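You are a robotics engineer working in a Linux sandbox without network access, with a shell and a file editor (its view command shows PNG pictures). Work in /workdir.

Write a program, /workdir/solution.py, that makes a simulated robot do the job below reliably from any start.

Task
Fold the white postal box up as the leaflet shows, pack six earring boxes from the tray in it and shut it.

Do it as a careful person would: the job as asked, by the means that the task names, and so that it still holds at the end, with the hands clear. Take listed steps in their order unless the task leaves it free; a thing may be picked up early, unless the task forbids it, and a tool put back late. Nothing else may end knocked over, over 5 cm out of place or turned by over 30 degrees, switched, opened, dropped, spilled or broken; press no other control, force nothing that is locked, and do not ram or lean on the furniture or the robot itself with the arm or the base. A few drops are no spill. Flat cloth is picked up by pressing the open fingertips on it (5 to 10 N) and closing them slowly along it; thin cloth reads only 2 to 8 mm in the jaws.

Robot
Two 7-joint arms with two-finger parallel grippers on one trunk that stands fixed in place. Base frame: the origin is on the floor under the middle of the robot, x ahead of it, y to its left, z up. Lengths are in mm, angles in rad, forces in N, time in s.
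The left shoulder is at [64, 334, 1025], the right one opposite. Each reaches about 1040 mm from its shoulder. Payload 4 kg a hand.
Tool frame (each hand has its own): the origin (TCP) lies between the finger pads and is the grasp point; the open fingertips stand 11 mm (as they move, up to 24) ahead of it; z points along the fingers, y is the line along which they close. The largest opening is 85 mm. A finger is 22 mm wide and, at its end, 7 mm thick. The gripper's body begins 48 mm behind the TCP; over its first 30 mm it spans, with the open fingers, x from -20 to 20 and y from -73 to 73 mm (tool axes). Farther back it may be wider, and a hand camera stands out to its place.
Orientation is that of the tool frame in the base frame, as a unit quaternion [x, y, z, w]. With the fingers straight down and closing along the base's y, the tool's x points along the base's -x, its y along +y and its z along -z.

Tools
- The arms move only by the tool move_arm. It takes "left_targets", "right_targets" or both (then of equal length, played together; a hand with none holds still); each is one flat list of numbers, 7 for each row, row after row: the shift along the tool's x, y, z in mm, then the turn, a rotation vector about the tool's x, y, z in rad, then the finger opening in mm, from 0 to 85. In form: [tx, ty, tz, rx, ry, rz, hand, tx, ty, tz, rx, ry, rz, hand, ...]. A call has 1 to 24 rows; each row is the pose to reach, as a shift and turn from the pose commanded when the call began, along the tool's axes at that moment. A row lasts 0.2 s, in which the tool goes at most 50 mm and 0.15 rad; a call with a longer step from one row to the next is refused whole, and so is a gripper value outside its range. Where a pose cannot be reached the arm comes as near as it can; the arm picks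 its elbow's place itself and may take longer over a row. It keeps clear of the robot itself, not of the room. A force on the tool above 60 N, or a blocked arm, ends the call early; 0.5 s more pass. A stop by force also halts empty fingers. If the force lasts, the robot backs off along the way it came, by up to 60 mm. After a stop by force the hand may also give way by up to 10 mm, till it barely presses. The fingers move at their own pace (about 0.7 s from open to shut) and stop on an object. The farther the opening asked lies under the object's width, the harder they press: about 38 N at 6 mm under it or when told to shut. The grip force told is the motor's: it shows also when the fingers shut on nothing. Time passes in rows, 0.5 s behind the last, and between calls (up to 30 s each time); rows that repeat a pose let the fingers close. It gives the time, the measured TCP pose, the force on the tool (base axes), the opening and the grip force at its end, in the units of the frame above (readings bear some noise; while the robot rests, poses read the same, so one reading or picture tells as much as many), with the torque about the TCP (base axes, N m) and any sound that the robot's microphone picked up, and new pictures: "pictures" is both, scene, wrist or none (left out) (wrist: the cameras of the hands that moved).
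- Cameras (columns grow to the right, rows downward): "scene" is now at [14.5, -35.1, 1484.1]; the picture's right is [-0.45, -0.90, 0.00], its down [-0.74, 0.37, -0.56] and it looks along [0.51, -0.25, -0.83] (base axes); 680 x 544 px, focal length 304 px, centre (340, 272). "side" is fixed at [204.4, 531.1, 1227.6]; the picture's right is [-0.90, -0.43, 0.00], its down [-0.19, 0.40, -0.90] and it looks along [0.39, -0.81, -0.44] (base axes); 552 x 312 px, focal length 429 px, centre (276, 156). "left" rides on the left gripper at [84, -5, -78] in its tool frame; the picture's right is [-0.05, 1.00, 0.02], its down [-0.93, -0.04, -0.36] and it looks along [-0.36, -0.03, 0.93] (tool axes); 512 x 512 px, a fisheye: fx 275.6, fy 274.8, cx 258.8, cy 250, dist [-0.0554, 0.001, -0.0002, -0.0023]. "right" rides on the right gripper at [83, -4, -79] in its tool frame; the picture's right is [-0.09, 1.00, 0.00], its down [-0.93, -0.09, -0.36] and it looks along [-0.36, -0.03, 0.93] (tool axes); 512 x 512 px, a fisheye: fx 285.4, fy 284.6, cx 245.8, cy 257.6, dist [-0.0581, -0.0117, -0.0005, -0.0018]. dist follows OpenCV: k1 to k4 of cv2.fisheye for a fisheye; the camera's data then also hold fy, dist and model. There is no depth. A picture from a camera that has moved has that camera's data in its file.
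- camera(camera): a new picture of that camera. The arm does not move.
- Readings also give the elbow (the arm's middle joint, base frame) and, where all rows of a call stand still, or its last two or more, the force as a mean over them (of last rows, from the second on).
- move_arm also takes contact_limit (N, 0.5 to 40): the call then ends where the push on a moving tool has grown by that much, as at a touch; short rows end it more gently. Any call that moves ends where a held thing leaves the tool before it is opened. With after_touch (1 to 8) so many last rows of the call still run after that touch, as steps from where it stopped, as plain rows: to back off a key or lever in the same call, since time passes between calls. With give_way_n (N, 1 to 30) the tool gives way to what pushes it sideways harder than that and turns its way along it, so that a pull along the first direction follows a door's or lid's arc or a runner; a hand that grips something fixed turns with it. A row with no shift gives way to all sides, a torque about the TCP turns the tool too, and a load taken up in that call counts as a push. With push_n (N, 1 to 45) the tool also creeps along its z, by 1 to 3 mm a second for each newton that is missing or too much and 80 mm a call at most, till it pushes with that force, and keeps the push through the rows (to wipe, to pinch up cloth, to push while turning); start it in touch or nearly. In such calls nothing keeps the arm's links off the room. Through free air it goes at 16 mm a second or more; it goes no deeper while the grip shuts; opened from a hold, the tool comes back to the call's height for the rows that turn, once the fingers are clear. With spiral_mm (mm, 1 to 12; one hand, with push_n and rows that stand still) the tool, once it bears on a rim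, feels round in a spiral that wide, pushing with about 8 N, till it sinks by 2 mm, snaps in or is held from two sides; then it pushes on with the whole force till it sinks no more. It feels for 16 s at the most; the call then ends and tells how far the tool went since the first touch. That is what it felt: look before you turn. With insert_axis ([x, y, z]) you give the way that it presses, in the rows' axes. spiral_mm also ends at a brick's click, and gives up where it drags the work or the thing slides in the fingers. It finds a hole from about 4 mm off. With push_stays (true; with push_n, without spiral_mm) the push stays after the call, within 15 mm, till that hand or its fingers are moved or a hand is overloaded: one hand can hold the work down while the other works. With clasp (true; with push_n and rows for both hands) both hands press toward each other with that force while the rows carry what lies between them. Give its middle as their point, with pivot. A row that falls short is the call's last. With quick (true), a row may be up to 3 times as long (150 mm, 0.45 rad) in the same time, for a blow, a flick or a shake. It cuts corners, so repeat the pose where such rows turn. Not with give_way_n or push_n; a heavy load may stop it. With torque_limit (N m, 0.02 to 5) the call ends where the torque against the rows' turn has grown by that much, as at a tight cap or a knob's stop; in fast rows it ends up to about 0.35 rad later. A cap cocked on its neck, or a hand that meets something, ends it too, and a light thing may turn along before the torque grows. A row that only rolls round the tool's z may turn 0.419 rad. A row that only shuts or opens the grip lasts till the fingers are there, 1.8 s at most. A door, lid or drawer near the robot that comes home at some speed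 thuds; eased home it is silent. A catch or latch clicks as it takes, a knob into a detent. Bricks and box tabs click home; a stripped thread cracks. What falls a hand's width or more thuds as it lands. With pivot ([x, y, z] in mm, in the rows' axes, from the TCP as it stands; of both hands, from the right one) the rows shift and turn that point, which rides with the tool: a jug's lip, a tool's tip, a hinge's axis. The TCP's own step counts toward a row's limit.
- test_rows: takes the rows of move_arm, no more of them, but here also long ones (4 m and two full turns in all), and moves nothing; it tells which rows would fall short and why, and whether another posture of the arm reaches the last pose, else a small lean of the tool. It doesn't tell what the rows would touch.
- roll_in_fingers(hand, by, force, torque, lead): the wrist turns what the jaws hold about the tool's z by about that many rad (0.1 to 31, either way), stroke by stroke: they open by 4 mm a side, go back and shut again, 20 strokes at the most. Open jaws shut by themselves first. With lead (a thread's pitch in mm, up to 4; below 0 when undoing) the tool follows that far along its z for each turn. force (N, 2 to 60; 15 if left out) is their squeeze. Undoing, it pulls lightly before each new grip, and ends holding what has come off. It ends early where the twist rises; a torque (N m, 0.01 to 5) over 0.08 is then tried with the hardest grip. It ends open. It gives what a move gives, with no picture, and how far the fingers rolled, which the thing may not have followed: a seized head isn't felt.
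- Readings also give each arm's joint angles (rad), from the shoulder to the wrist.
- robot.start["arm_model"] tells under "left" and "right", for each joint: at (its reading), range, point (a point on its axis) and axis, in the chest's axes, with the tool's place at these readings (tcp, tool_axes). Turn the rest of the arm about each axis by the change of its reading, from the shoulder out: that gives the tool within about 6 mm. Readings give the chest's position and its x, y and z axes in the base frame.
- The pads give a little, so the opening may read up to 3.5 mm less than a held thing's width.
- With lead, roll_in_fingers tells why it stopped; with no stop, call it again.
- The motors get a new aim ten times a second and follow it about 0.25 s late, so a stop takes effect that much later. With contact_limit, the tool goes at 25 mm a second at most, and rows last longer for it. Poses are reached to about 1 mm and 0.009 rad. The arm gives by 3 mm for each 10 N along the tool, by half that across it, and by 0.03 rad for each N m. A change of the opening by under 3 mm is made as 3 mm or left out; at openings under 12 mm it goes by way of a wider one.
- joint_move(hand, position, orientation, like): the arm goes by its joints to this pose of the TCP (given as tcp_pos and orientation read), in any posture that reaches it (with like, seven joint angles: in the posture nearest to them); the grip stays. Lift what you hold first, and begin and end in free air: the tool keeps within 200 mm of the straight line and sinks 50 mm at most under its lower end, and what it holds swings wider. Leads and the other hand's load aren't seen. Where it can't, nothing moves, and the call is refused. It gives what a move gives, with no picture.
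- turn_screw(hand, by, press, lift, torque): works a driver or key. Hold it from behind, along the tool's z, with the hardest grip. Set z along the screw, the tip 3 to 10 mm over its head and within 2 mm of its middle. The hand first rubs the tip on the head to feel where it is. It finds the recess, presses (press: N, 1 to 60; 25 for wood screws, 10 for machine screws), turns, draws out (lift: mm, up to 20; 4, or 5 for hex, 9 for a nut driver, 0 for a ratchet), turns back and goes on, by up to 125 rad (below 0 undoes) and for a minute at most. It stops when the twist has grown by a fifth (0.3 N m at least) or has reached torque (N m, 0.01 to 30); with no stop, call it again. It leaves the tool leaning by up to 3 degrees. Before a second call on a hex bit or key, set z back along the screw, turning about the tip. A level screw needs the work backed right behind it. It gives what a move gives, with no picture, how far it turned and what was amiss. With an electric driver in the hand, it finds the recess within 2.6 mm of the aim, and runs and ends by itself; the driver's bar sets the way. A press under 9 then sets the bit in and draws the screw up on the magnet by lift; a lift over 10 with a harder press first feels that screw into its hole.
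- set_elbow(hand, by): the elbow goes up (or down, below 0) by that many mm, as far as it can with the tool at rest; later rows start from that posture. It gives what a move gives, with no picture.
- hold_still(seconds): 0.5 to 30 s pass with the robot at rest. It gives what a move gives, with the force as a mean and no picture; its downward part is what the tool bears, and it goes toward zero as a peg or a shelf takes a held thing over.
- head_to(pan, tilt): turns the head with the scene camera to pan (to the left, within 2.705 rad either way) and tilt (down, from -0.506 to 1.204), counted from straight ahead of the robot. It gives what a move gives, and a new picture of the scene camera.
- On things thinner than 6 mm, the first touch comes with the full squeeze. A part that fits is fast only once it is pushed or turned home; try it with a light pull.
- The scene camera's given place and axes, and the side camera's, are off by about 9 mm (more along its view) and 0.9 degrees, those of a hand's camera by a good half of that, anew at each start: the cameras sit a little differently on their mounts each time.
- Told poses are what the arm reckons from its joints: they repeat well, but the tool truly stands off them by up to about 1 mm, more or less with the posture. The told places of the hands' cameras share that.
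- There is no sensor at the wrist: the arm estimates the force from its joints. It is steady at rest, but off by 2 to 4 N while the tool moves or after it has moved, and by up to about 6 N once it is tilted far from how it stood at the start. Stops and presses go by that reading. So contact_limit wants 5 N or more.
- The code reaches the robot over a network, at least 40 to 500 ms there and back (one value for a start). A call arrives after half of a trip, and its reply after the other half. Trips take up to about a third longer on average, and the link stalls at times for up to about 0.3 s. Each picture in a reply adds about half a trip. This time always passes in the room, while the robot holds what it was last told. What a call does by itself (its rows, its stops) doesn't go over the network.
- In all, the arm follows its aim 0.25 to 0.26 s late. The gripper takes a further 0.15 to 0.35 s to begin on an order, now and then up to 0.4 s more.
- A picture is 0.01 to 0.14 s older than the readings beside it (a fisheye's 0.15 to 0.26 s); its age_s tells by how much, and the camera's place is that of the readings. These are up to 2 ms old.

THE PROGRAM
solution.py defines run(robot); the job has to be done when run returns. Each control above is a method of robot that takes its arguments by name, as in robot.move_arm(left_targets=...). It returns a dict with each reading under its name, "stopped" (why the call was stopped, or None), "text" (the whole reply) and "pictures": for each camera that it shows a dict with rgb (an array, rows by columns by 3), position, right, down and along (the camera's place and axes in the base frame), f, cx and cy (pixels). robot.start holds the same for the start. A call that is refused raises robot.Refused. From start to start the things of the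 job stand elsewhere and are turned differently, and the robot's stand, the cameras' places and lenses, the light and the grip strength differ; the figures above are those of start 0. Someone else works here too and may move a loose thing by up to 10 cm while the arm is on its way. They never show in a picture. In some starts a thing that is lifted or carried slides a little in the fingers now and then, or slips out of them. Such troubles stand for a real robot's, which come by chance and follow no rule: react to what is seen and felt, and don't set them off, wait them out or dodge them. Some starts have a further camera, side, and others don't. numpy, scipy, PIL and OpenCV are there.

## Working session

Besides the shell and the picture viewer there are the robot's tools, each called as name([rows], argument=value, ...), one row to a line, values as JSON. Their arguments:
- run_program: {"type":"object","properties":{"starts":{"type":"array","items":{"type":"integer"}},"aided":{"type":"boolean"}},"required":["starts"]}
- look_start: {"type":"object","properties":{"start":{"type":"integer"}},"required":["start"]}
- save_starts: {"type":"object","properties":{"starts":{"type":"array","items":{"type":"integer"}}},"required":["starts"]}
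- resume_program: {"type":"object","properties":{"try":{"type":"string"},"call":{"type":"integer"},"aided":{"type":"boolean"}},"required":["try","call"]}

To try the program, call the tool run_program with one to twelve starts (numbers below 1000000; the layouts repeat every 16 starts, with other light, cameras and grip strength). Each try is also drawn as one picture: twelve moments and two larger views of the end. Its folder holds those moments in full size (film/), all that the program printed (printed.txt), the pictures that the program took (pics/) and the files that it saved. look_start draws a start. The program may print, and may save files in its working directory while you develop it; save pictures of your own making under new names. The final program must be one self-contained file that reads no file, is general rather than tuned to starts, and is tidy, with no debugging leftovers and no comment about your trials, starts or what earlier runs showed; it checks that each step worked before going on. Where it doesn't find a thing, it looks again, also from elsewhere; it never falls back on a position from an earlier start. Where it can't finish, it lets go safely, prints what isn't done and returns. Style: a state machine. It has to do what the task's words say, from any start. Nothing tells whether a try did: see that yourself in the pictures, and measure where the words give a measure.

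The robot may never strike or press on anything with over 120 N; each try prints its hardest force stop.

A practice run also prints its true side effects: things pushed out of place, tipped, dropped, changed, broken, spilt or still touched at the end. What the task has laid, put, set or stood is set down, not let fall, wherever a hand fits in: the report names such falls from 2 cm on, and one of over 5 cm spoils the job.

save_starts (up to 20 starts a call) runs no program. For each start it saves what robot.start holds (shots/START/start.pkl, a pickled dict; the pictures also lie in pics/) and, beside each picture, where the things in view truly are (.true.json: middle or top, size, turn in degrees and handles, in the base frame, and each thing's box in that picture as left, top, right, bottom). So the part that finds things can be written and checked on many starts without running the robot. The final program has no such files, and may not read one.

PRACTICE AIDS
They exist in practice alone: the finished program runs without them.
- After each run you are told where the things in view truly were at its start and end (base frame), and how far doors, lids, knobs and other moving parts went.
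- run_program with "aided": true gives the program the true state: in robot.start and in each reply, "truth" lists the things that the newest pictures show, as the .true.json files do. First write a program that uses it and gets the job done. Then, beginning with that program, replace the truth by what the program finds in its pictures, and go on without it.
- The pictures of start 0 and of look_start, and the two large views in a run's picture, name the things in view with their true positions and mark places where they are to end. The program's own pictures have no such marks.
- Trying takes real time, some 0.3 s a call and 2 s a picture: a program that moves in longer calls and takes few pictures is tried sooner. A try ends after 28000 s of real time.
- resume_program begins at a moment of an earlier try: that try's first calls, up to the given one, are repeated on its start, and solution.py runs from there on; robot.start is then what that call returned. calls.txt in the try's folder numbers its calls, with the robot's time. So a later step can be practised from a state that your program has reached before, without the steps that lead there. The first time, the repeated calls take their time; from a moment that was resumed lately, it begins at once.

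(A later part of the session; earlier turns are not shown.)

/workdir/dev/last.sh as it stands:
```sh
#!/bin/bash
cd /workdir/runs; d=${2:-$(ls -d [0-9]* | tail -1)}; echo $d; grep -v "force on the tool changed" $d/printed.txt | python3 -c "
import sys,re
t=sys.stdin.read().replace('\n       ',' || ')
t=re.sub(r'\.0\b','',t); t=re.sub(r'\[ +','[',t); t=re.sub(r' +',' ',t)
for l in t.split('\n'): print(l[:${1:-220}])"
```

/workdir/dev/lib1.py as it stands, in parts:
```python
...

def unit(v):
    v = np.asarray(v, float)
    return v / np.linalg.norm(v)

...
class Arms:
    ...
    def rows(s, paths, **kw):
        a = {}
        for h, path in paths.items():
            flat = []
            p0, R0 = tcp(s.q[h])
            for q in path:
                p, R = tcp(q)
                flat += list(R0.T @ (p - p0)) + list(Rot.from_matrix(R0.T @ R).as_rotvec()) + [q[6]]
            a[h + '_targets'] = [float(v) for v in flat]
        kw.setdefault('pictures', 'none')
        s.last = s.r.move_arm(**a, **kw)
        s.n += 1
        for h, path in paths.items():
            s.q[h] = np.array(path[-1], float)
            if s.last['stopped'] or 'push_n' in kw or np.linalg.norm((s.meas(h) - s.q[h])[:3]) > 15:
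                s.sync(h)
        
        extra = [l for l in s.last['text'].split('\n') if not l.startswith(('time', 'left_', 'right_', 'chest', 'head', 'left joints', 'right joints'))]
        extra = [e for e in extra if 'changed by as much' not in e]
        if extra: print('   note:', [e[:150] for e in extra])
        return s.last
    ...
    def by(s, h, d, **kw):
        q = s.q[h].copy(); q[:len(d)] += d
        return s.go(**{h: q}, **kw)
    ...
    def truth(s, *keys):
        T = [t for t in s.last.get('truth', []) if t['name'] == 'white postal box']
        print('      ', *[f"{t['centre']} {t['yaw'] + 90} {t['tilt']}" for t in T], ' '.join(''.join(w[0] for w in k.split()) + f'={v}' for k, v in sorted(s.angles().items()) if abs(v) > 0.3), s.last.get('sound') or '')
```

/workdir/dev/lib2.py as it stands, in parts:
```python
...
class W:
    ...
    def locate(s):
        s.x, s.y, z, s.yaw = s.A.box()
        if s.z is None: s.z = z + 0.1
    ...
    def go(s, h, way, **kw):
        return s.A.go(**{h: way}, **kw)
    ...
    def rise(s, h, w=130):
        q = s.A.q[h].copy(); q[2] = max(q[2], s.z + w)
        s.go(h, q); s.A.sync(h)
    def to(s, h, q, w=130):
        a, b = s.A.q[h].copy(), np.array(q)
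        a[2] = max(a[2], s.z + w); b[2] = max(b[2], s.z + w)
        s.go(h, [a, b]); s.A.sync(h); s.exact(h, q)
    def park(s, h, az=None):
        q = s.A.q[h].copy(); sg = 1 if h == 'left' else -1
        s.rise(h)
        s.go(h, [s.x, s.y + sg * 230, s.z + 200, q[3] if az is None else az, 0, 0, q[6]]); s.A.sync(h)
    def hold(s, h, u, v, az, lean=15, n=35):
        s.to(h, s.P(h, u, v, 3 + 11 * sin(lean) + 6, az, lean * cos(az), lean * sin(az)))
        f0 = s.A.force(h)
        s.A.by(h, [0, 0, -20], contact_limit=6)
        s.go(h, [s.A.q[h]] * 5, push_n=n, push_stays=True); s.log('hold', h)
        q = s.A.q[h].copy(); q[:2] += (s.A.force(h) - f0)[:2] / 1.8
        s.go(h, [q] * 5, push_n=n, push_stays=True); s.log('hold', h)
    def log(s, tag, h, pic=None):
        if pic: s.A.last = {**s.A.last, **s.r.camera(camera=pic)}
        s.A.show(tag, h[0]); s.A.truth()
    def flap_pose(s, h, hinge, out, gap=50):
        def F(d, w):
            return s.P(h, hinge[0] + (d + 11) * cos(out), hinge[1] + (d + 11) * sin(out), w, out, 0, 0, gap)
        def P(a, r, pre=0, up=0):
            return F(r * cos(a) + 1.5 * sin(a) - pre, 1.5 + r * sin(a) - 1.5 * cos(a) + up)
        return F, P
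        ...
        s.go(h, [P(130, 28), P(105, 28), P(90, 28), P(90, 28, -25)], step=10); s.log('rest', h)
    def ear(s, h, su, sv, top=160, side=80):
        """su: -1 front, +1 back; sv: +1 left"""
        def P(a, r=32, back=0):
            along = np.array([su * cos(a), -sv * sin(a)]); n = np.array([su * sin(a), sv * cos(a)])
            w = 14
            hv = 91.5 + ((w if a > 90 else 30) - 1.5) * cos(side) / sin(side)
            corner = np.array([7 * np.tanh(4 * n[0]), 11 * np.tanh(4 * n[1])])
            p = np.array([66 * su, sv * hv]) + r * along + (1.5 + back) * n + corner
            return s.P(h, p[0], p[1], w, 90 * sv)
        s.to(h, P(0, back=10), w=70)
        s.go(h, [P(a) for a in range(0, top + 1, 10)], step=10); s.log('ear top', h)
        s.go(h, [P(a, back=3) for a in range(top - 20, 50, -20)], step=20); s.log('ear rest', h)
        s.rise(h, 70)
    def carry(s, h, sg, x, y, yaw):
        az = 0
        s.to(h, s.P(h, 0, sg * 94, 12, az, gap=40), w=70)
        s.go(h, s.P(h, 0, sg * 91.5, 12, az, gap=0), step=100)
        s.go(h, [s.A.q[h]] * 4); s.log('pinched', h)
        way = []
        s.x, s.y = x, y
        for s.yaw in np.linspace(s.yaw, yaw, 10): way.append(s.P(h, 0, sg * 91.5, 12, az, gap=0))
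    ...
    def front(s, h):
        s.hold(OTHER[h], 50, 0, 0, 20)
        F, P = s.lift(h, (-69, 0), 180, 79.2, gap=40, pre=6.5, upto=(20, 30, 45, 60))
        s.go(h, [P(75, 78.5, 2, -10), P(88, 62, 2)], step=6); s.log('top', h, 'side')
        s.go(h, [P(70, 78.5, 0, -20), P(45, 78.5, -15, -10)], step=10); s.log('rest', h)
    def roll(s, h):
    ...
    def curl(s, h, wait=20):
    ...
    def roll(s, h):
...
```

```bash
cd /workdir; sed -i "s/extra = \[e for e in extra if 'changed by as much' not in e\]/extra = [e for e in extra if 'changed by as much' not in e and 'stops so far' not in e]/" dev/lib1.py; dev/last.sh 200 | grep -v "note: \['stops so far: ., the hardest at .. N'\]" | head -48
```

```text
022_start1
[10] hold t=22.4 | r [411.7 -177.8 741.6] e=[0. 0. 0.] f=[-5. -7. 35.1] g=0 || [413, -138, 739] 0 0 
[11] hold t=24.2 | r [411.7 -177.9 741.6] e=[0. 0. 0.] f=[-0.9 -1.6 35.8] g=0 || [413, -138, 739] 0 0 
[15] edge t=30 | l [413. 0.6 737.5] e=[1. 4.1 2.4] f=[0.2 6.8 3.4] g=50.4 || [413, -138, 739] 0 0 
edge off -0.9401642797941697 bite 9.901025271727844
[17] lift t=33.8 | l [413.1 -14.7 768. ] e=[1.1 6.9 3.3] f=[0.5 11.8 6.8] g=50.8 || [413, -138, 739] 0 0 ls=55 
[18] top t=37.4 | l [413.5 -66. 760.8] e=[1.5 -3.4 11.8] f=[-0.9 0.7 16.5] g=52 || [413, -138, 739] 0 0 lbe=-18.6 lfe=-18.6 ls=143.8 
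[19] rest t=70.4 | l [411.3 -10.4 767.8] e=[-0.7 -0.5 1.2] f=[-0.1 -1.1 -1.3] g=50.4 || [413, -138, 739] 0 0 lbe=-30.3 lfe=-30.3 ls=91.6 
[21] t=74.2 | l [412.1 -10.5 767.2] e=[0.1 -0.6 0.6] f=[0.4 -0.8 0.4] g=50.4 || [413, -138, 739] 0 0 lbe=-30.3 lfe=-30.3 ls=91.6 
[26] pinched t=83.1 | l [413. -47.1 749.5] e=[0. -0.6 0.4] f=[-0.4 0.5 -1.2] g=2.9 || [413, -138, 739] 0 0 lbe=-30.3 lfe=-30.3 ls=89.7 
[27] carried t=87.1 | l [400.2 91.2 748.9] e=[0.2 -0.3 -0.2] f=[1. -1.7 -0.8] g=2.9 || [399, 0, 739] 0 0 lbe=-30.3 lfe=-30.3 ls=89.9 
[29] let go t=89.7 | l [400.2 91.5 807.6] e=[0. 0. 0.] f=[0.2 0.1 -1.4] g=40 || [399, 0, 739] 0 0 lbe=-30.3 lfe=-30.3 ls=89.8 
[29] t=89.7 | l [400.2 91.5 807.6] e=[0. 0. 0.] f=[0.2 0.1 -1.4] g=40 || [399, 0, 739] 0 0 lbe=-30.3 lfe=-30.3 ls=89.8 
[34] hold t=99.2 | l [399. 39.8 742.3] e=[0. 0. 0.] f=[-5. 12. 32.3] g=0 || [399, 0, 739] 0 0 lbe=-30.3 lfe=-30.3 ls=89.8 
[35] hold t=100.9 | l [399. 39.8 742.4] e=[0. 0. 0.] f=[-0.2 1. 35.1] g=0 || [399, 0, 739] 0 0 lbe=-30.3 lfe=-30.3 ls=89.8 
[38] edge t=107.1 | r [399.4 -139.4 736.7] e=[0.4 -4.9 1.6] f=[-0.4 -7.6 7.7] g=50.8 || [399, 0, 739] 0 0 lbe=-30.3 lfe=-30.3 ls=89.8 
edge off -0.0806658989620814 bite 9.811616109323012
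[40] lift t=111 | r [399.3 -125.1 766.5] e=[0.3 -7.9 1.8] f=[-1.3 -12.5 10. ] g=51.1 || [399, 0, 739] 0 0 lbe=-30.3 lfe=-30.3 ls=89.8 rs=52.9 
[41] top t=114.5 | r [399.6 -81.1 755.3] e=[0.6 -4.8 6.3] f=[-0.9 -9. 16.9] g=52 || [399, 0, 739] 0 0 lbe=-30.3 lfe=-30.3 ls=89.8 rbe=-16.4 rfe=-16.5 rs=142.9 
[42] rest t=148.4 | r [399.6 -127.4 765.9] e=[0.6 1.5 -0.7] f=[0. 1.1 1. ] g=50 || [400, 1, 739] 0 0 lbe=-30.2 lfe=-30.2 ls=89.8 rbe=-32.6 rfe=-32.6 rs=91.8 
 note: ['stops so far: 1, the hardest at 60 N', 'stopped in row 2 (left hand): the force on the tool passed its limit at 60 N (the readings are from after the stop); the commanded pose is now the mea'
[46] ear top t=156.3 | r [357.5 -67.7 751. ] e=[0.1 -0.5 -0.1] f=[0.1 0.5 0.3] g=0 || [400, 1, 739] 0 0 fw=1.1 lbe=-30.2 lfe=-30.2 ls=89.8 rfe=-30.2 rs=78.9 
[47] ear rest t=158.1 | r [307.1 -76.8 751.4] e=[-0. -1.2 0.3] f=[0.5 -2. -0.1] g=0 || [400, 1, 739] 0 0 fw=1.1 lbe=-30.2 lfe=-30.2 ls=89.8 rfe=-30.2 rs=78.9 
[52] t=165.6 | l [400.1 231.5 936.9] e=[0. 0. 0.] f=[1.2 -0.6 -0.8] g=0 || [400, 1, 739] 0 0 lfe=-30.2 ls=89.8 rbe=-32.5 rs=78.9 
[56] hold t=173.1 | r [400. -39. 741.6] e=[0. 0. 0.] f=[-6.3 -11.3 33.5] g=0 || [400, 1, 739] 0 0 fw=1.1 ls=89.8 rbe=-32.5 rfe=-30.2 rs=78.9 
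[57] hold t=174.8 | r [400. -38.9 741.7] e=[0. 0. 0.] f=[-2.3 -4.5 36.4] g=0 || [400, 1, 739] 0 0 fw=1.1 ls=89.8 rbe=-32.5 rfe=-30.2 rs=78.9 
 note: ['stops so far: 2, the hardest at 77 N', 'stopped in row 1 (left hand): the force on the tool passed its limit at 77 N (the readings are from after the stop); the commanded pose is now the mea'
[61] ear top t=185.1 | l [356.4 69.4 749.5] e=[-1. 0.2 -1.6] f=[0.8 -1.3 -0.2] g=0 || [401, 1, 739] 0 0 fw=1.1 lfe=-28.2 ls=78 rbe=-32.5 rfe=-30.2 rs=78.9 
[62] ear rest t=186.8 | l [306.3 78.2 749. ] e=[-0.8 0.6 -2.1] f=[0.5 -1.2 -1.3] g=0 || [401, 1, 739] 0 0 fw=1.1 lfe=-28.2 ls=78 rbe=-32.5 rs=78.9 
[67] t=194.8 | l [399.7 230.5 936.4] e=[0. 0. 0.] f=[-0.3 -1.4 -0.8] g=0 || [401, 1, 739] 0 0 lfe=-28.2 ls=78 rbe=-32.5 rs=78.9 
[71] pinched t=202.7 | l [401.1 91.8 749.9] e=[0.1 -0.7 0.8] f=[-0.9 1. -0.1] g=2.9 || [401, 1, 739] 0 0 fw=1 lbe=-30.4 lfe=-28.2 ls=89.7 
[72] carried t=208.2 | l [329.5 -101.3 750.1] e=[1. -1.3 1. ] f=[0.6 0.2 -0.7] g=2.9 || [421, -100, 739] 90 0 fw=0.7 lbe=-30.4 lfe=-28.2 ls=90 
[74] let go t=210.9 | l [329.1 -101.2 808.7] e=[0. 0. 0.] f=[-0.9 -0.6 -1.3] g=40 || [421, -100, 739] 90 0 fw=0.7 lbe=-30.4 lfe=-28.2 ls=89.9 
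[78] t=217.2 | l [420.3 129.2 936.4] e=[0.1 -0. 0.3] f=[1. -1.5 -0.9] g=40 || [421, -100, 739] 90 0 
[82] hold t=224.9 | l [421.8 -52.6 743.2] e=[0. 0. 0.] f=[-7.1 13.2 32.8] g=0 || [421, -100, 739] 90 0 fw=0.7 lbe=-30.3 ls=89.9 rbe=-32.9 rs=79.1 
[83] hold t=226.6 | l [421.9 -52.7 743.4] e=[0. 0. 0.] f=[-3. 4.7 37. ] g=0 || [421, -100, 739] 90 0 fw=0.7 lbe=-30.3 ls=89.9 rbe=-32.9 rs=79.1 
[87] edge t=232.5 | r [421.8 -259.5 736.9] e=[0.8 -5.3 1.8] f=[0.7 -6.7 7.2] g=40 || [421, -101, 739] 90 0 fw=0.7 lbe=-30.3 ls=89.9 rbe=-32.9 rs=79.1 
edge off 0.32809892214839903 bite 6.176010048327953
[89] lift t=237.8 | r [421.1 -220.5 803.5] e=[0.1 -2.5 0.4] f=[-0.8 -5.3 5. ] g=40 || [421, -100, 739] 90 0 fw=49.3 iw=10.4 lbe=-30.3 ls=89.9 rbe=-32.9 rs=79.1 wt=11.8 
[90] top t=239.9 | r [421.1 -184.2 802. ] e=[0.1 -2.2 1.4] f=[0.1 -5. 4.9] g=40 || [421, -100, 739] 90 0 fw=81.2 iw=8 lbe=-30.3 ls=85.7 rbe=-32.9 rs=79 wt=11 
[91] rest t=242.6 | r [421. -252.9 783.2] e=[-0. -1. 0.1] f=[-0.4 0.5 1.6] g=40 || [421, -101, 739] 90 0 fw=39.6 iw=1.4 lbe=-30.3 ls=82.1 rbe=-32.9 rs=79.1 wt=1.4 
[94] straddle t=248.9 | r [421.2 -203.1 772.3] e=[0.2 0.4 -0.1] f=[1.2 0.9 1.8] g=30.1 || [422, -101, 739] 90 0 fw=39.6 iw=1.4 lbe=-30.3 ls=82.1 rbe=-32.9 rs=79.1 wt=1.4 
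[96] pinch t=252.4 | r [420.9 -202.9 772.1] e=[-0.1 0.6 -0.3] f=[-0.4 0.9 1.7] g=3.2 || [422, -101, 739] 90 0 fw=45.4 iw=1.2 lbe=-30.3 ls=82.1 rbe=-32.9 rs=79.1 wt=1.4 
[97] curled t=257.9 | r [421.6 -210. 757.5] e=[0.6 -1.5 2.9] f=[-0.6 -1. 7.2] g=3.2 || [422, -101, 739] 90 0 fw=19.4 iw=85.4 lbe=-30.3 lfe=-30.7 ls=82.1 rbe=-32.9 wt=11 
[97] held t=279.1 | r [421.6 -210.1 757.6] e=[0.6 -1.7 2.9] f=[0.2 -2.6 6.7] g=3.2 || [422, -101, 739] 90 0 fw=19.8 iw=86.8 lbe=-30.3 lfe=-30.7 ls=82.1 rbe=-32.9 wt=9.4 
[98] eased t=281.4 | r [421.5 -204.5 769.7] e=[0.5 -0.8 0.7] f=[0.7 -2.8 2.3] g=2.9 || [422, -101, 739] 90 0 fw=38.8 iw=52.2 lbe=-30.3 ls=82.1 rbe=-32.9 rs=79.1 wt=2.1 
[100] off t=284.8 | r [421.2 -200.6 818.7] e=[0. 0. 0.] f=[-0.7 -0.1 1.2] g=24.8 || [422, -101, 739] 90 0 fw=39 iw=50.5 lbe=-30.3 ls=82.1 rbe=-32.9 rs=79.1 wt=1.4 
[103] pre t=289.4 | r [421.1 -238.6 780.1] e=[0.1 -1.1 0.2] f=[1.3 -0.1 0.9] g=32.8 || [422, -102, 739] 90 0 fw=39 iw=50.5 lbe=-30.3 ls=82.1 rbe=-32.9 rs=79.1 wt=1.3 
```

```bash
cd /workdir; sed -n 14,22p runs/022_start1/calls.txt | cut -c1-120; cd dev; cat > e6.py <<'E'
def run(robot):
    w = W(robot); A = w.A
    w.locate(); h = 'left'
    A.q[h][6] = 50
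    F, P = w.flap_pose(h, (0, 91.5), 90, 50)
    w.go(h, [P(75, 37, 2, -8), P(90, 28, 2)], step=5)
    for wait in (0, 0, 30, 30, 60):
        w.go(h, [P(a, 28, 2) for a in (90, 105, 120, 133)], step=8); w.log('top', h)
        for k in range(wait // 30): A.last = robot.hold_still(seconds=30)
        if wait: w.log('held', h)
        w.go(h, [P(105, 28), P(90, 28), P(90, 28, -18)], step=10); w.log(f'rest {wait}', h)
E
cat lib1.py lib2.py e6.py > ../solution.py
```

```text
14 28.0 s move_arm
15 30.0 s move_arm
16 31.9 s move_arm
17 33.8 s move_arm
18 37.4 s move_arm
19 68.1 s hold_still
20 70.4 s move_arm
21 71.8 s move_arm
22 74.2 s move_arm
```

resume_program(try="022_start1", call=17, aided=true)

```text
start 1: the program ran to its end; ended at 177 s after 15 calls; force stops 0; side effects: post box is still touched; picture: runs/023_start1/film.png
truly, at the start (base frame, mm): white postal box middle [412.0, -138.0, 739.0], turned -90.0 degrees; earring box middle [409.0, -324.0, 749.0], turned -1.0 degrees; white postal box inside top [414.0, -138.0, 740.0], turned -90.0 degrees; earring box middle [477.0, -338.0, 749.0], turned 33.0 degrees; earring box middle [410.0, -404.0, 749.0], turned 84.0 degrees; earring box middle [473.0, -401.0, 749.0], turned -71.0 degrees; earring box middle [570.0, -402.0, 749.0], turned -66.0 degrees; earring box middle [556.0, -318.0, 749.0], turned 87.0 degrees; white postal box left side middle [412.0, -28.0, 739.0], turned to 0.0 degrees (shut 90.0, open 0.0); white postal box left front ear middle [323.0, -29.0, 739.0], turned to 0.0 degrees (shut 90.0, open 0.0); white postal box left back ear middle [499.0, -28.0, 739.0], turned to 0.0 degrees (shut 90.0, open 0.0); white postal box front wall middle [325.0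, -139.0, 739.0], turned to -0.0 degrees (shut 90.0, open 0.0); white postal box wall top middle [303.0, -139.0, 739.0], turned to -0.0 degrees (shut 90.0, open 0.0); white postal box inner wall middle [281.0, -139.0, 739.0], turned to 0.0 degrees (shut 90.0, open 0.0); white postal box back wall middle [500.0, -138.0, 739.0], turned to -0.0 degrees (shut 90.0, open 0.0); white postal box left lid wing middle [585.0, -37.0, 739.0], turned to 0.0 degrees (shut 90.0, open 0.0)
truly, at the end (base frame, mm): white postal box middle [414.0, -140.0, 739.0], turned -90.0 degrees; earring box middle [409.0, -324.0, 749.0], turned -1.0 degrees; white postal box inside top [416.0, -140.0, 740.0], turned -90.0 degrees; earring box middle [477.0, -338.0, 749.0], turned 33.0 degrees; earring box middle [410.0, -404.0, 749.0], turned 84.0 degrees; earring box middle [473.0, -401.0, 749.0], turned -71.0 degrees; earring box middle [570.0, -402.0, 749.0], turned -66.0 degrees; earring box middle [556.0, -318.0, 749.0], turned 87.0 degrees; white postal box left side middle [414.0, -46.0, 757.0], turned to 83.6 degrees (shut 90.0, open 0.0); white postal box right side middle [414.0, -250.0, 739.0], turned to 0.0 degrees (shut 90.0, open 0.0); white postal box left front ear middle [326.0, -46.0, 757.0], turned to -0.9 degrees (shut 90.0, open 0.0); white postal box left back ear middle [501.0, -46.0, 757.0], turned to -0.9 degrees (shut 90.0, open 0.0); white postal box front wall middle [326.0, -140.0, 739.0], turned to 0.0 degrees (shut 90.0, open 0.0); white postal box back wall middle [502.0, -140.0, 739.0], turned to 0.0 degrees (shut 90.0, open 0.0); white postal box right front ear middle [325.0, -249.0, 739.0], turned to -0.0 degrees (shut 90.0, open 0.0); white postal box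 right back ear middle [500.0, -250.0, 739.0], turned to 0.0 degrees (shut 90.0, open 0.0)
truly, parts that move: white postal box left side turns from 90 (shut) to 0 (open) degrees: 0 at the start, 0 to 140.1 on the way, 83.6 at the end; white postal box left front ear turns from 90 (shut) to 0 (open) degrees: 0 at the start, -12.5 to 0 on the way, -0.9 at the end; white postal box left back ear turns from 90 (shut) to 0 (open) degrees: 0 at the start, -12.5 to 0 on the way, -0.9 at the end; white postal box front wall turns from 90 (shut) to 0 (open) degrees: -0 at the start, -0 to -0 on the way, 0 at the end; white postal box wall top turns from 90 (shut) to 0 (open) degrees: -0 at the start, -0 to -0 on the way, -0 at the end; white postal box inner wall turns from 90 (shut) to 0 (open) degrees: 0 at the start, 0 to 0 on the way, -0 at the end; white postal box back wall turns from 90 (shut) to 0 (open) degrees: -0 at the start, -0 to -0 on the way, 0 at the end; white postal box left lid wing turns from 90 (shut) to 0 (open) degrees: 0 at the start, 0 to 0 on the way, 0 at the end
[2] top t=37.1 | l [412.2 -56.  758.3] e=[-0.8 -0.5 -1.8] f=[ 0.7 10.   2.9] g=50.4
       [413.0, -138.0, 739.0] 0.0 0 lbe=-4.3 lfe=-4.4 ls=137.2 
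[3] rest 0 t=39.0 | l [411.8 -23.8 764. ] e=[-1.2 -7.8 -2.6] f=[ 0.3 -1.3 -1. ] g=50.4
       [413.0, -138.0, 739.0] 0.0 0 lbe=-0.9 lfe=-0.8 ls=72.6 
[4] top t=40.9 | l [412.3 -57.  758.9] e=[-0.7 -1.5 -1.2] f=[-0.5  8.1  6.1] g=50.4
       [413.0, -138.0, 739.0] 0.0 0 lbe=-5.6 lfe=-5.6 ls=138.0 
[5] rest 0 t=42.6 | l [411.8 -23.5 763.8] e=[-1.2 -7.5 -2.8] f=[ 2.1 -0.9 -0.8] g=50.4
       [413.0, -138.0, 739.0] 0.0 0 lbe=-0.6 lfe=-0.6 ls=74.0 
[6] top t=44.6 | l [412.1 -56.9 758.9] e=[-0.9 -1.4 -1.2] f=[1.4 9.8 3.7] g=50.4
       [413.0, -138.0, 739.0] 0.0 0 lbe=-5.1 lfe=-5.1 ls=137.6 
[6] held t=75.3 | l [412.5 -58.8 758.4] e=[-0.5 -3.3 -1.7] f=[2.5 7.2 2.6] g=50.4
       [413.0, -139.0, 739.0] 0.0 0 lbe=-12.0 lfe=-12.0 ls=139.8 
[7] rest 30 t=77.0 | l [411.9 -23.9 764.5] e=[-1.1 -7.9 -2.1] f=[-0.5 -0.8 -1.5] g=50.4
       [413.0, -139.0, 739.0] 0.0 0 lbe=-0.5 lfe=-0.5 ls=83.5 
[8] top t=79.0 | l [411.9 -57.7 758.8] e=[-1.1 -2.2 -1.3] f=[-1.7  9.3  4.4] g=50.4
       [413.0, -139.0, 739.0] 0.0 0 lbe=-5.3 lfe=-5.3 ls=137.8 
[8] held t=109.7 | l [412.2 -58.8 758.3] e=[-0.8 -3.3 -1.8] f=[-0.9  7.5  3. ] g=50.0
       [413.0, -140.0, 739.0] 0.0 0 lbe=-12.2 lfe=-12.2 ls=139.9 
[9] rest 30 t=111.6 | l [411.9 -23.5 763.8] e=[-1.1 -7.5 -2.8] f=[ 1.  -0.8 -1. ] g=50.4
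       [413.0, -140.0, 739.0] 0.0 0 lbe=-0.8 lfe=-0.7 ls=83.5 
[10] top t=113.5 | l [411.7 -58.8 759.4] e=[-1.3 -3.3 -0.7] f=[-0.8  9.   5.6] g=50.8
       [414.0, -139.0, 739.0] 0.0 0 lbe=-5.4 lfe=-5.5 ls=137.8 
[10] held t=175.0 | l [412.2 -60.1 758.7] e=[-0.8 -4.6 -1.4] f=[0.5 7.1 4.1] g=50.4
       [414.0, -140.0, 739.0] 0.0 0 lbe=-12.5 lfe=-12.5 ls=140.1 
[11] rest 60 t=176.8 | l [411.9 -23.6 763.9] e=[-1.1 -7.6 -2.7] f=[ 1.1 -1.   0.1] g=50.4
       [414.0, -140.0, 739.0] 0.0 0 lbe=-0.9 lfe=-0.9 ls=83.6
```

```bash
cd /workdir; grep -n "148.4" runs/022_start1/calls.txt; cd dev; python - <<'E'
s=open('lib2.py').read()
s=s.replace("def ear(s, h, su, sv, top=160, side=80):","def ear(s, h, su, sv, top=160, side=80, start=-40, wait=12):")
s=s.replace("s.to(h, P(0, back=10), w=70)","s.to(h, P(start, back=10), w=70)")
s=s.replace("s.go(h, [P(a) for a in range(0, top + 1, 10)], step=10); s.log('ear top', h)","s.go(h, [P(a) for a in range(start, top + 1, 10)], step=10); s.log('ear top', h)\n        s.A.last = s.r.hold_still(seconds=wait)")
s=s.replace("""        s.rise(h, 70)
    def carry""","""        s.rise(h, 70)
    def nudge(s, h, sg, to=95):
        F, P = s.flap_pose(h, (0, 91.5 * sg), 90 * sg, 0)
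        s.to(h, P(70, 28, -5), w=70)
        s.go(h, [P(to, 28)] * 2, step=5); s.log('nudge', h)
        s.go(h, P(70, 28, -5)); s.log('nudged', h)
        s.rise(h, 70)
    def carry""")
open('lib2.py','w').write(s)
E
cat > e7.py <<'E'
def run(robot):
    w = W(robot); A = w.A
    w.locate()
    w.ear('right', -1, -1, side=90); w.nudge('right', -1)
    w.park('right'); w.park('left'); w.log('', 'left', 'scene'); w.locate()
    w.hold('right', 0, -40, -90)
    w.ear('left', -1, 1, side=90); w.nudge('left', 1)
    w.park('right'); w.park('left'); w.log('', 'left', 'scene'); w.locate()
    w.carry('left', 1, 420, -100, 90)
    w.park('left', 90); w.park('right', -90); w.log('', 'left', 'scene'); w.locate()
    w.front('right')
    w.curl('right', 10)
    w.roll('right')
    A.by('right', [0, 0, 0], pictures='both'); A.truth()
E
cat lib1.py lib2.py e7.py > ../solution.py
```

```text
46:46 148.4 s move_arm
```

resume_program(try="022_start1", call=46, aided=true)

```text
start 1: the program ran to its end; ended at 353 s after 115 calls; force stops 0; side effects: post box is still touched; picture: runs/024_start1/film.png
truly, at the start (base frame, mm): white postal box middle [412.0, -138.0, 739.0], turned -90.0 degrees; earring box middle [409.0, -324.0, 749.0], turned -1.0 degrees; white postal box inside top [414.0, -138.0, 740.0], turned -90.0 degrees; earring box middle [477.0, -338.0, 749.0], turned 33.0 degrees; earring box middle [410.0, -404.0, 749.0], turned 84.0 degrees; earring box middle [473.0, -401.0, 749.0], turned -71.0 degrees; earring box middle [570.0, -402.0, 749.0], turned -66.0 degrees; earring box middle [556.0, -318.0, 749.0], turned 87.0 degrees; white postal box left side middle [412.0, -28.0, 739.0], turned to 0.0 degrees (shut 90.0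, open 0.0); white postal box left front ear middle [323.0, -29.0, 739.0], turned to 0.0 degrees (shut 90.0, open 0.0); white postal box left back ear middle [499.0, -28.0, 739.0], turned to 0.0 degrees (shut 90.0, open 0.0); white postal box front wall middle [325.0, -139.0, 739.0], turned to -0.0 degrees (shut 90.0, open 0.0); white postal box wall top middle [303.0, -139.0, 739.0], turned to -0.0 degrees (shut 90.0, open 0.0); white postal box inner wall middle [281.0, -139.0, 739.0], turned to 0.0 degrees (shut 90.0, open 0.0); white postal box back wall middle [500.0, -138.0, 739.0], turned to -0.0 degrees (shut 90.0, open 0.0); white postal box left lid wing middle [585.0, -37.0, 739.0], turned to 0.0 degrees (shut 90.0, open 0.0)
truly, at the end (base frame, mm): white postal box middle [420.0, -101.0, 739.0], turned 0.0 degrees; earring box middle [409.0, -324.0, 749.0], turned -1.0 degrees; white postal box inside top [420.0, -100.0, 740.0], turned 0.0 degrees; earring box middle [477.0, -338.0, 749.0], turned 33.0 degrees; earring box middle [410.0, -404.0, 749.0], turned 84.0 degrees; earring box middle [473.0, -401.0, 749.0], turned -71.0 degrees; earring box middle [570.0, -402.0, 749.0], turned -66.0 degrees; earring box middle [556.0, -318.0, 749.0], turned 87.0 degrees; white postal box back wall middle [420.0, -14.0, 739.0], turned to 0.0 degrees (shut 90.0, open 0.0); white postal box left back ear middle [318.0, -17.0, 757.0], turned to -30.2 degrees (shut 90.0, open 0.0); white postal box left side middle [328.0, -101.0, 757.0], turned to 89.9 degrees (shut 90.0, open 0.0); white postal box right back ear middle [527.0, -19.0, 754.0], turned to -32.5 degrees (shut 90.0, open 0.0); white postal box right side middle [515.0, -102.0, 757.0], turned to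 78.6 degrees (shut 90.0, open 0.0); white postal box front wall middle [419.0, -189.0, 740.0], turned to 4.7 degrees (shut 90.0, open 0.0); white postal box lid middle [421.0, 69.0, 739.0], turned to 0.1 degrees (shut 90.0, open 0.0); white postal box left front ear middle [350.0, -165.0, 757.0], turned to 93.2 degrees (shut 90.0, open 0.0)
truly, parts that move: white postal box left side turns from 90 (shut) to 0 (open) degrees: 0 at the start, 0 to 153 on the way, 89.9 at the end; white postal box left front ear turns from 90 (shut) to 0 (open) degrees: 0 at the start, -55.2 to 156.8 on the way, 93.2 at the end; white postal box left back ear turns from 90 (shut) to 0 (open) degrees: 0 at the start, -55.1 to 0 on the way, -30.2 at the end; white postal box front wall turns from 90 (shut) to 0 (open) degrees: -0 at the start, -0.1 to 5.4 on the way, 4.7 at the end; white postal box wall top turns from 90 (shut) to 0 (open) degrees: -0 at the start, -0 to 5.8 on the way, 5.8 at the end; white postal box inner wall turns from 90 (shut) to 0 (open) degrees: 0 at the start, -1.1 to 3 on the way, -1.1 at the end; white postal box back wall turns from 90 (shut) to 0 (open) degrees: -0 at the start, -0.3 to 0.2 on the way, 0 at the end; white postal box left lid wing turns from 90 (shut) to 0 (open) degrees: 0 at the start, 0 to 0 on the way, 0 at the end
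0.2 lfe=93.2 ls=89.9 rfe=55.5 wt=5.8 
[71] eased t=315.7 | r [ 419.1 -204.1  768.4] e=[ 0.1 -1.  -0.6] f=[ 0.5 -0.7  0.5] g=0.0
       [420.0, -101.0, 739.0] 90.0 0 fw=4.7 iw=-1.1 lbe=-30.2 lfe=93.2 ls=89.9 rfe=55.5 wt=5.8 
[73] off t=319.0 | r [ 419.3 -201.2  818.9] e=[0. 0. 0.] f=[2.3 0.  0.7] g=24.8
       [420.0, -101.0, 739.0] 90.0 0 fw=4.7 iw=-1.1 lbe=-30.2 ls=89.9 rbe=-32.5 rs=78.6 wt=5.8 
[75] pre t=322.4 | r [ 418.9 -237.1  779.8] e=[-0.1 -0.3 -0.1] f=[2.9 0.1 0.7] g=32.0
       [420.0, -101.0, 739.0] 90.0 0 fw=4.7 iw=-1.1 lbe=-30.2 ls=89.9 rbe=-32.5 rfe=55.5 wt=5.8 
[77] roll t=326.6 | r [ 419.4 -190.   787.7] e=[ 0.4 -0.1  0.6] f=[1.6 1.  0.4] g=32.0
       [420.0, -101.0, 739.0] 90.0 0 fw=4.7 iw=-1.1 lbe=-30.2 lfe=93.2 ls=89.9 rfe=55.5 wt=5.8 
[79] roll t=330.0 | r [ 419.2 -168.8  780.3] e=[ 0.2 -0.6  0.1] f=[1.2 0.1 2.2] g=32.0
       [420.0, -101.0, 739.0] 90.0 0 fw=4.7 iw=-1.1 lbe=-30.2 lfe=93.2 ls=89.9 rfe=55.5 wt=5.8 
[81] roll t=332.8 | r [ 419.6 -159.8  773.2] e=[0.6 0.1 0.6] f=[ 1.  -0.4  1.6] g=32.0
       [420.0, -101.0, 739.0] 90.0 0 fw=4.7 iw=-1.1 lbe=-30.2 lfe=93.2 ls=89.9 rfe=55.5 wt=5.8 
[83] roll t=336.6 | r [ 419.3 -158.7  762.5] e=[ 0.3 -0.   0.4] f=[ 1.6 -0.1  0.9] g=24.8
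       [420.0, -101.0, 739.0] 90.0 0 fw=4.7 iw=-1.1 lbe=-30.2 lfe=93.2 ls=89.9 rfe=55.5 wt=5.8 
[85] roll t=339.5 | r [ 419.4 -161.7  757.8] e=[ 0.4 -0.4  0.9] f=[ 0.3  0.8 -0.2] g=18.7
       [420.0, -101.0, 739.0] 90.0 0 fw=4.7 iw=-1.1 lbe=-30.2 lfe=93.2 ls=89.9 rfe=55.5 wt=5.8 
[87] roll t=342.2 | r [ 419.2 -163.9  754. ] e=[ 0.2 -0.1  0.3] f=[-0.2  0.4 -0.8] g=14.0
       [420.0, -101.0, 739.0] 90.0 0 fw=4.7 iw=-1.1 lbe=-30.2 lfe=93.2 ls=89.9 rfe=55.5 wt=5.8 
[89] roll t=345.1 | r [ 419.5 -165.6  751.7] e=[0.5 0.3 0.1] f=[ 0.  -0.3 -0.6] g=10.1
       [420.0, -101.0, 739.0] 90.0 0 fw=4.7 iw=-1.1 lbe=-30.2 lfe=93.2 ls=89.9 rfe=55.5 wt=5.8 
[90] shut t=347.6 | r [ 419.1 -165.7  752.3] e=[0.1 0.3 0.7] f=[ 0.  -0.4 -0.6] g=0.0
       [420.0, -101.0, 739.0] 90.0 0 fw=4.7 iw=-1.1 lbe=-30.2 lfe=93.2 ls=89.9 rfe=55.5 wt=5.8 
[91] open t=350.2 | r [ 419.7 -165.9  752. ] e=[0.7 0.1 0.4] f=[-0.2 -0.2 -1. ] g=30.1
       [420.0, -101.0, 739.0] 90.0 0 fw=4.7 iw=-1.1 lbe=-30.2 lfe=93.2 ls=89.9 rfe=55.5 wt=5.8 
[92] up t=351.7 | r [ 419.8 -166.2  827.9] e=[0. 0. 0.] f=[ 0.9  0.9 -0.6] g=30.1
       [420.0, -101.0, 739.0] 90.0 0 fw=4.7 lbe=-30.2 lfe=93.2 ls=89.9 rbe=-32.5 rs=78.6 
       [420.0, -101.0, 739.0] 90.0 0 fw=4.7 lbe=-30.2 lfe=93.2 ls=89.9 rbe=-32.5 rs=78.6
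```

```bash
cd /workdir; dev/last.sh 200 | grep -v "hold t" | head -22
```

```text
024_start1
[4] ear top t=157.5 | r [347. -62.1 753. ] e=[-10.5 5. 1.9] f=[-19.8 8. 7.3] g=0 || [416, -1, 739] 8 0 lbe=-30.2 lfe=-30.2 ls=89.8 rfe=95.1 rs=95.2 
[5] ear rest t=171.9 | r [307.7 -75.8 751.5] e=[0.6 -0.2 0.4] f=[0.4 -0.1 0.7] g=0 || [417, -2, 739] 9 0 lbe=-30.2 lfe=-30.2 ls=89.8 rfe=95 
[10] nudge t=178.5 | r [400.6 -106.9 765.8] e=[0.6 -6.4 -0.9] f=[0. -11.1 1.3] g=0 || [417, -2, 739] 9 0 lbe=-30.2 lfe=-30.2 ls=89.8 rfe=95 rs=95.3 
[11] nudged t=179.4 | r [400.1 -116.1 764.4] e=[0.1 1.4 -0. ] f=[0.3 -0.8 0.6] g=0 || [417, -2, 739] 9 0 lbe=-30.2 lfe=-30.2 ls=89.8 rfe=95 rs=95.2 
[16] t=186 | l [400.3 231.2 937.7] e=[0. 0. 0.] f=[0.6 0. -0.6] g=0 || [417, -2, 739] 9 0 lbe=-30.2 lfe=-30.2 ls=89.8 rfe=95 rs=95.2 
[25] ear top t=205.4 | l [364.3 57.9 751.9] e=[0. -0.8 0.8] f=[-0.2 -1.1 -2.4] g=0 || [417, -2, 739] 9 0 lfe=156.8 ls=87.4 rbe=-32.5 rfe=95 rs=95.1 
[26] ear rest t=220 | l [312.6 58.3 751.9] e=[-0.7 -0.8 0.8] f=[-0.3 0.7 -0.7] g=0 || [417, -1, 739] 9 0 lfe=93.3 ls=85.9 rbe=-32.5 rfe=95 rs=95.1 
[31] nudge t=226.3 | l [401.1 99.1 765.8] e=[0. 0.8 -0.9] f=[0.6 3. -0.9] g=0 || [417, -1, 739] 9 0 lbe=-30.2 lfe=93.3 ls=93.2 rbe=-32.5 rfe=95 rs=95.1 
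[32] nudged t=227.2 | l [398.6 114.7 764. ] e=[0.1 -0.3 -0.4] f=[1.2 -0.7 -0.4] g=0 || [417, -1, 739] 9 0 lbe=-30.2 lfe=93.3 ls=91.8 rbe=-32.5 rfe=95 rs=95.1 
[37] t=234.2 | l [416.6 227.8 937.2] e=[0. 0. 0.] f=[0. -1.4 -1.3] g=0 || [417, -1, 739] 9 0 lbe=-30.2 ls=91.8 rbe=-32.5 rfe=95 rs=95.1 
[42] pinched t=243.1 | l [403.2 89.7 749.1] e=[0.5 0.4 -0. ] f=[-0.4 -1.3 -1.3] g=2.9 || [416, 0, 739] 9 0 lbe=-30.2 lfe=93.2 ls=90 rfe=95 
[43] carried t=248.4 | l [327.8 -99.4 749.6] e=[-0.7 0.6 0.5] f=[0. -1.4 -1.2] g=2.9 || [419, -99, 739] 90 0 lbe=-30.2 lfe=93.2 ls=89.9 
[45] let go t=251.1 | l [327.9 -99.4 808.3] e=[0. 0. 0.] f=[1. -0.8 0. ] g=40 || [419, -99, 739] 90 0 lbe=-30.2 lfe=93.2 ls=89.9 
[49] t=257.2 | l [420.7 128.8 936.3] e=[0. 0. 0.] f=[0.8 0.5 0. ] g=40 || [419, -99, 739] 90 0 
[59] edge t=274.3 | r [418.1 -258.9 737. ] e=[-0.9 -5.7 1.9] f=[0.8 -6.9 3.9] g=40 || [419, -100, 739] 90 0 lbe=-30.2 ls=89.9 rbe=-32.5 rfe=55.5 
edge off 0.6921453079997378 bite 6.008075943761639
[61] lift t=279.6 | r [418.9 -218. 804. ] e=[-0.1 -0.7 0.9] f=[1.3 -0.5 0.3] g=40 || [419, -100, 739] 90 0 fw=4.7 iw=-1.1 lbe=-30.2 ls=89.9 rbe=-32.5 rfe=55.5 wt=5.8 
[62] top t=281.7 | r [418.7 -181. 801.2] e=[-0.3 0.3 0.6] f=[1.9 -0.5 1.3] g=40 || [419, -100, 739] 90 0 fw=4.7 iw=-1.1 lbe=-30.2 lfe=93.2 ls=89.9 rfe=55.5 wt=5.8 
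[63] rest t=284.5 | r [418.1 -251.9 783.6] e=[-0.9 -0.6 0.5] f=[0.6 -0.5 0.7] g=40 || [419, -100, 739] 90 0 fw=4.7 iw=-1.1 lbe=-30.2 ls=89.9 rbe=-32.5 rs=78.6 wt=5.8 
[67] straddle t=293.3 | r [419.4 -203.9 771.7] e=[0.4 -1. -0.7] f=[1.2 1. 0.7] g=30.8 || [419, -100, 739] 90 0 fw=4.7 iw=-1.1 lbe=-30.2 lfe=93.2 ls=89.9 rfe=55.5 wt=5.8 
[69] pinch t=296.7 | r [419.9 -203.6 771.6] e=[0.9 -0.8 -0.8] f=[1.4 1.1 0.9] g=0 || [420, -100, 739] 90 0 fw=4.7 iw=-1.1 lbe=-30.2 lfe=93.2 ls=89.9 rfe=55.5 wt=5.8 
```

```bash
cd /workdir/dev; python - <<'E'
s=open('lib2.py').read()
s=s.replace("s.go(h, [P(a) for a in range(start, top + 1, 10)], step=10)","s.go(h, [P(a, np.interp(a, [60, 110], [38, 26])) for a in range(start, top + 1, 10)], step=10)")
open('lib2.py','w').write(s)
s=open('lib1.py').read()
s=s.replace("def unit(v):","""_print = print
def print(*a):
    with open('log.txt', 'a') as f: _print(*a, file=f)

def unit(v):""",1)
open('lib1.py','w').write(s)
E
sed -i 's/printed.txt/log.txt/' last.sh
cat lib1.py lib2.py e7.py > ../solution.py
```

```text
(no output)
```

resume_program(try="022_start1", call=46, aided=true)

```text
start 1: the program ran to its end; ended at 352 s after 114 calls; force stops 0; side effects: post box is still touched; picture: runs/025_start1/film.png
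truly, at the start (base frame, mm): white postal box middle [412.0, -138.0, 739.0], turned -90.0 degrees; earring box middle [409.0, -324.0, 749.0], turned -1.0 degrees; white postal box inside top [414.0, -138.0, 740.0], turned -90.0 degrees; earring box middle [477.0, -338.0, 749.0], turned 33.0 degrees; earring box middle [410.0, -404.0, 749.0], turned 84.0 degrees; earring box middle [473.0, -401.0, 749.0], turned -71.0 degrees; earring box middle [570.0, -402.0, 749.0], turned -66.0 degrees; earring box middle [556.0, -318.0, 749.0], turned 87.0 degrees; white postal box left side middle [412.0, -28.0, 739.0], turned to 0.0 degrees (shut 90.0, open 0.0); white postal box left front ear middle [323.0, -29.0, 739.0], turned to 0.0 degrees (shut 90.0, open 0.0); white postal box left back ear middle [499.0, -28.0, 739.0], turned to 0.0 degrees (shut 90.0, open 0.0); white postal box front wall middle [325.0, -139.0, 739.0], turned to -0.0 degrees (shut 90.0, open 0.0); white postal box wall top middle [303.0, -139.0, 739.0], turned to -0.0 degrees (shut 90.0, open 0.0); white postal box inner wall middle [281.0, -139.0, 739.0], turned to 0.0 degrees (shut 90.0, open 0.0); white postal box back wall middle [500.0, -138.0, 739.0], turned to -0.0 degrees (shut 90.0, open 0.0); white postal box left lid wing middle [585.0, -37.0, 739.0], turned to 0.0 degrees (shut 90.0, open 0.0)
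truly, at the end (base frame, mm): white postal box middle [421.0, -102.0, 739.0], turned -1.0 degrees; earring box middle [409.0, -324.0, 749.0], turned -1.0 degrees; white postal box inside top [421.0, -100.0, 740.0], turned -1.0 degrees; earring box middle [477.0, -338.0, 749.0], turned 33.0 degrees; earring box middle [410.0, -404.0, 749.0], turned 84.0 degrees; earring box middle [473.0, -401.0, 749.0], turned -71.0 degrees; earring box middle [570.0, -402.0, 749.0], turned -66.0 degrees; earring box middle [556.0, -318.0, 749.0], turned 87.0 degrees; white postal box back wall middle [422.0, -14.0, 739.0], turned to 0.0 degrees (shut 90.0, open 0.0); white postal box left back ear middle [320.0, -17.0, 757.0], turned to -30.2 degrees (shut 90.0, open 0.0); white postal box right back ear middle [524.0, -19.0, 757.0], turned to -32.5 degrees (shut 90.0, open 0.0); white postal box left side middle [329.0, -101.0, 757.0], turned to 90.1 degrees (shut 90.0, open 0.0); white postal box right side middle [512.0, -103.0, 757.0], turned to 91.9 degrees (shut 90.0, open 0.0); white postal box front wall middle [420.0, -190.0, 740.0], turned to 5.2 degrees (shut 90.0, open 0.0); white postal box left front ear middle [352.0, -166.0, 757.0], turned to 92.0 degrees (shut 90.0, open 0.0); white postal box right front ear middle [488.0, -167.0, 756.0], turned to 93.0 degrees (shut 90.0, open 0.0)
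truly, parts that move: white postal box left side turns from 90 (shut) to 0 (open) degrees: 0 at the start, 0 to 92.5 on the way, 90.1 at the end; white postal box left front ear turns from 90 (shut) to 0 (open) degrees: 0 at the start, -30.2 to 155.2 on the way, 92 at the end; white postal box left back ear turns from 90 (shut) to 0 (open) degrees: 0 at the start, -30.2 to 0 on the way, -30.2 at the end; white postal box front wall turns from 90 (shut) to 0 (open) degrees: -0 at the start, -0 to 5.3 on the way, 5.2 at the end; white postal box wall top turns from 90 (shut) to 0 (open) degrees: -0 at the start, -1.3 to 3.7 on the way, -1.2 at the end; white postal box inner wall turns from 90 (shut) to 0 (open) degrees: 0 at the start, -0.8 to 2.9 on the way, -0.8 at the end; white postal box back wall turns from 90 (shut) to 0 (open) degrees: -0 at the start, -0 to 0.3 on the way, 0 at the end; white postal box left lid wing turns from 90 (shut) to 0 (open) degrees: 0 at the start, 0 to 0 on the way, 0 at the end
```

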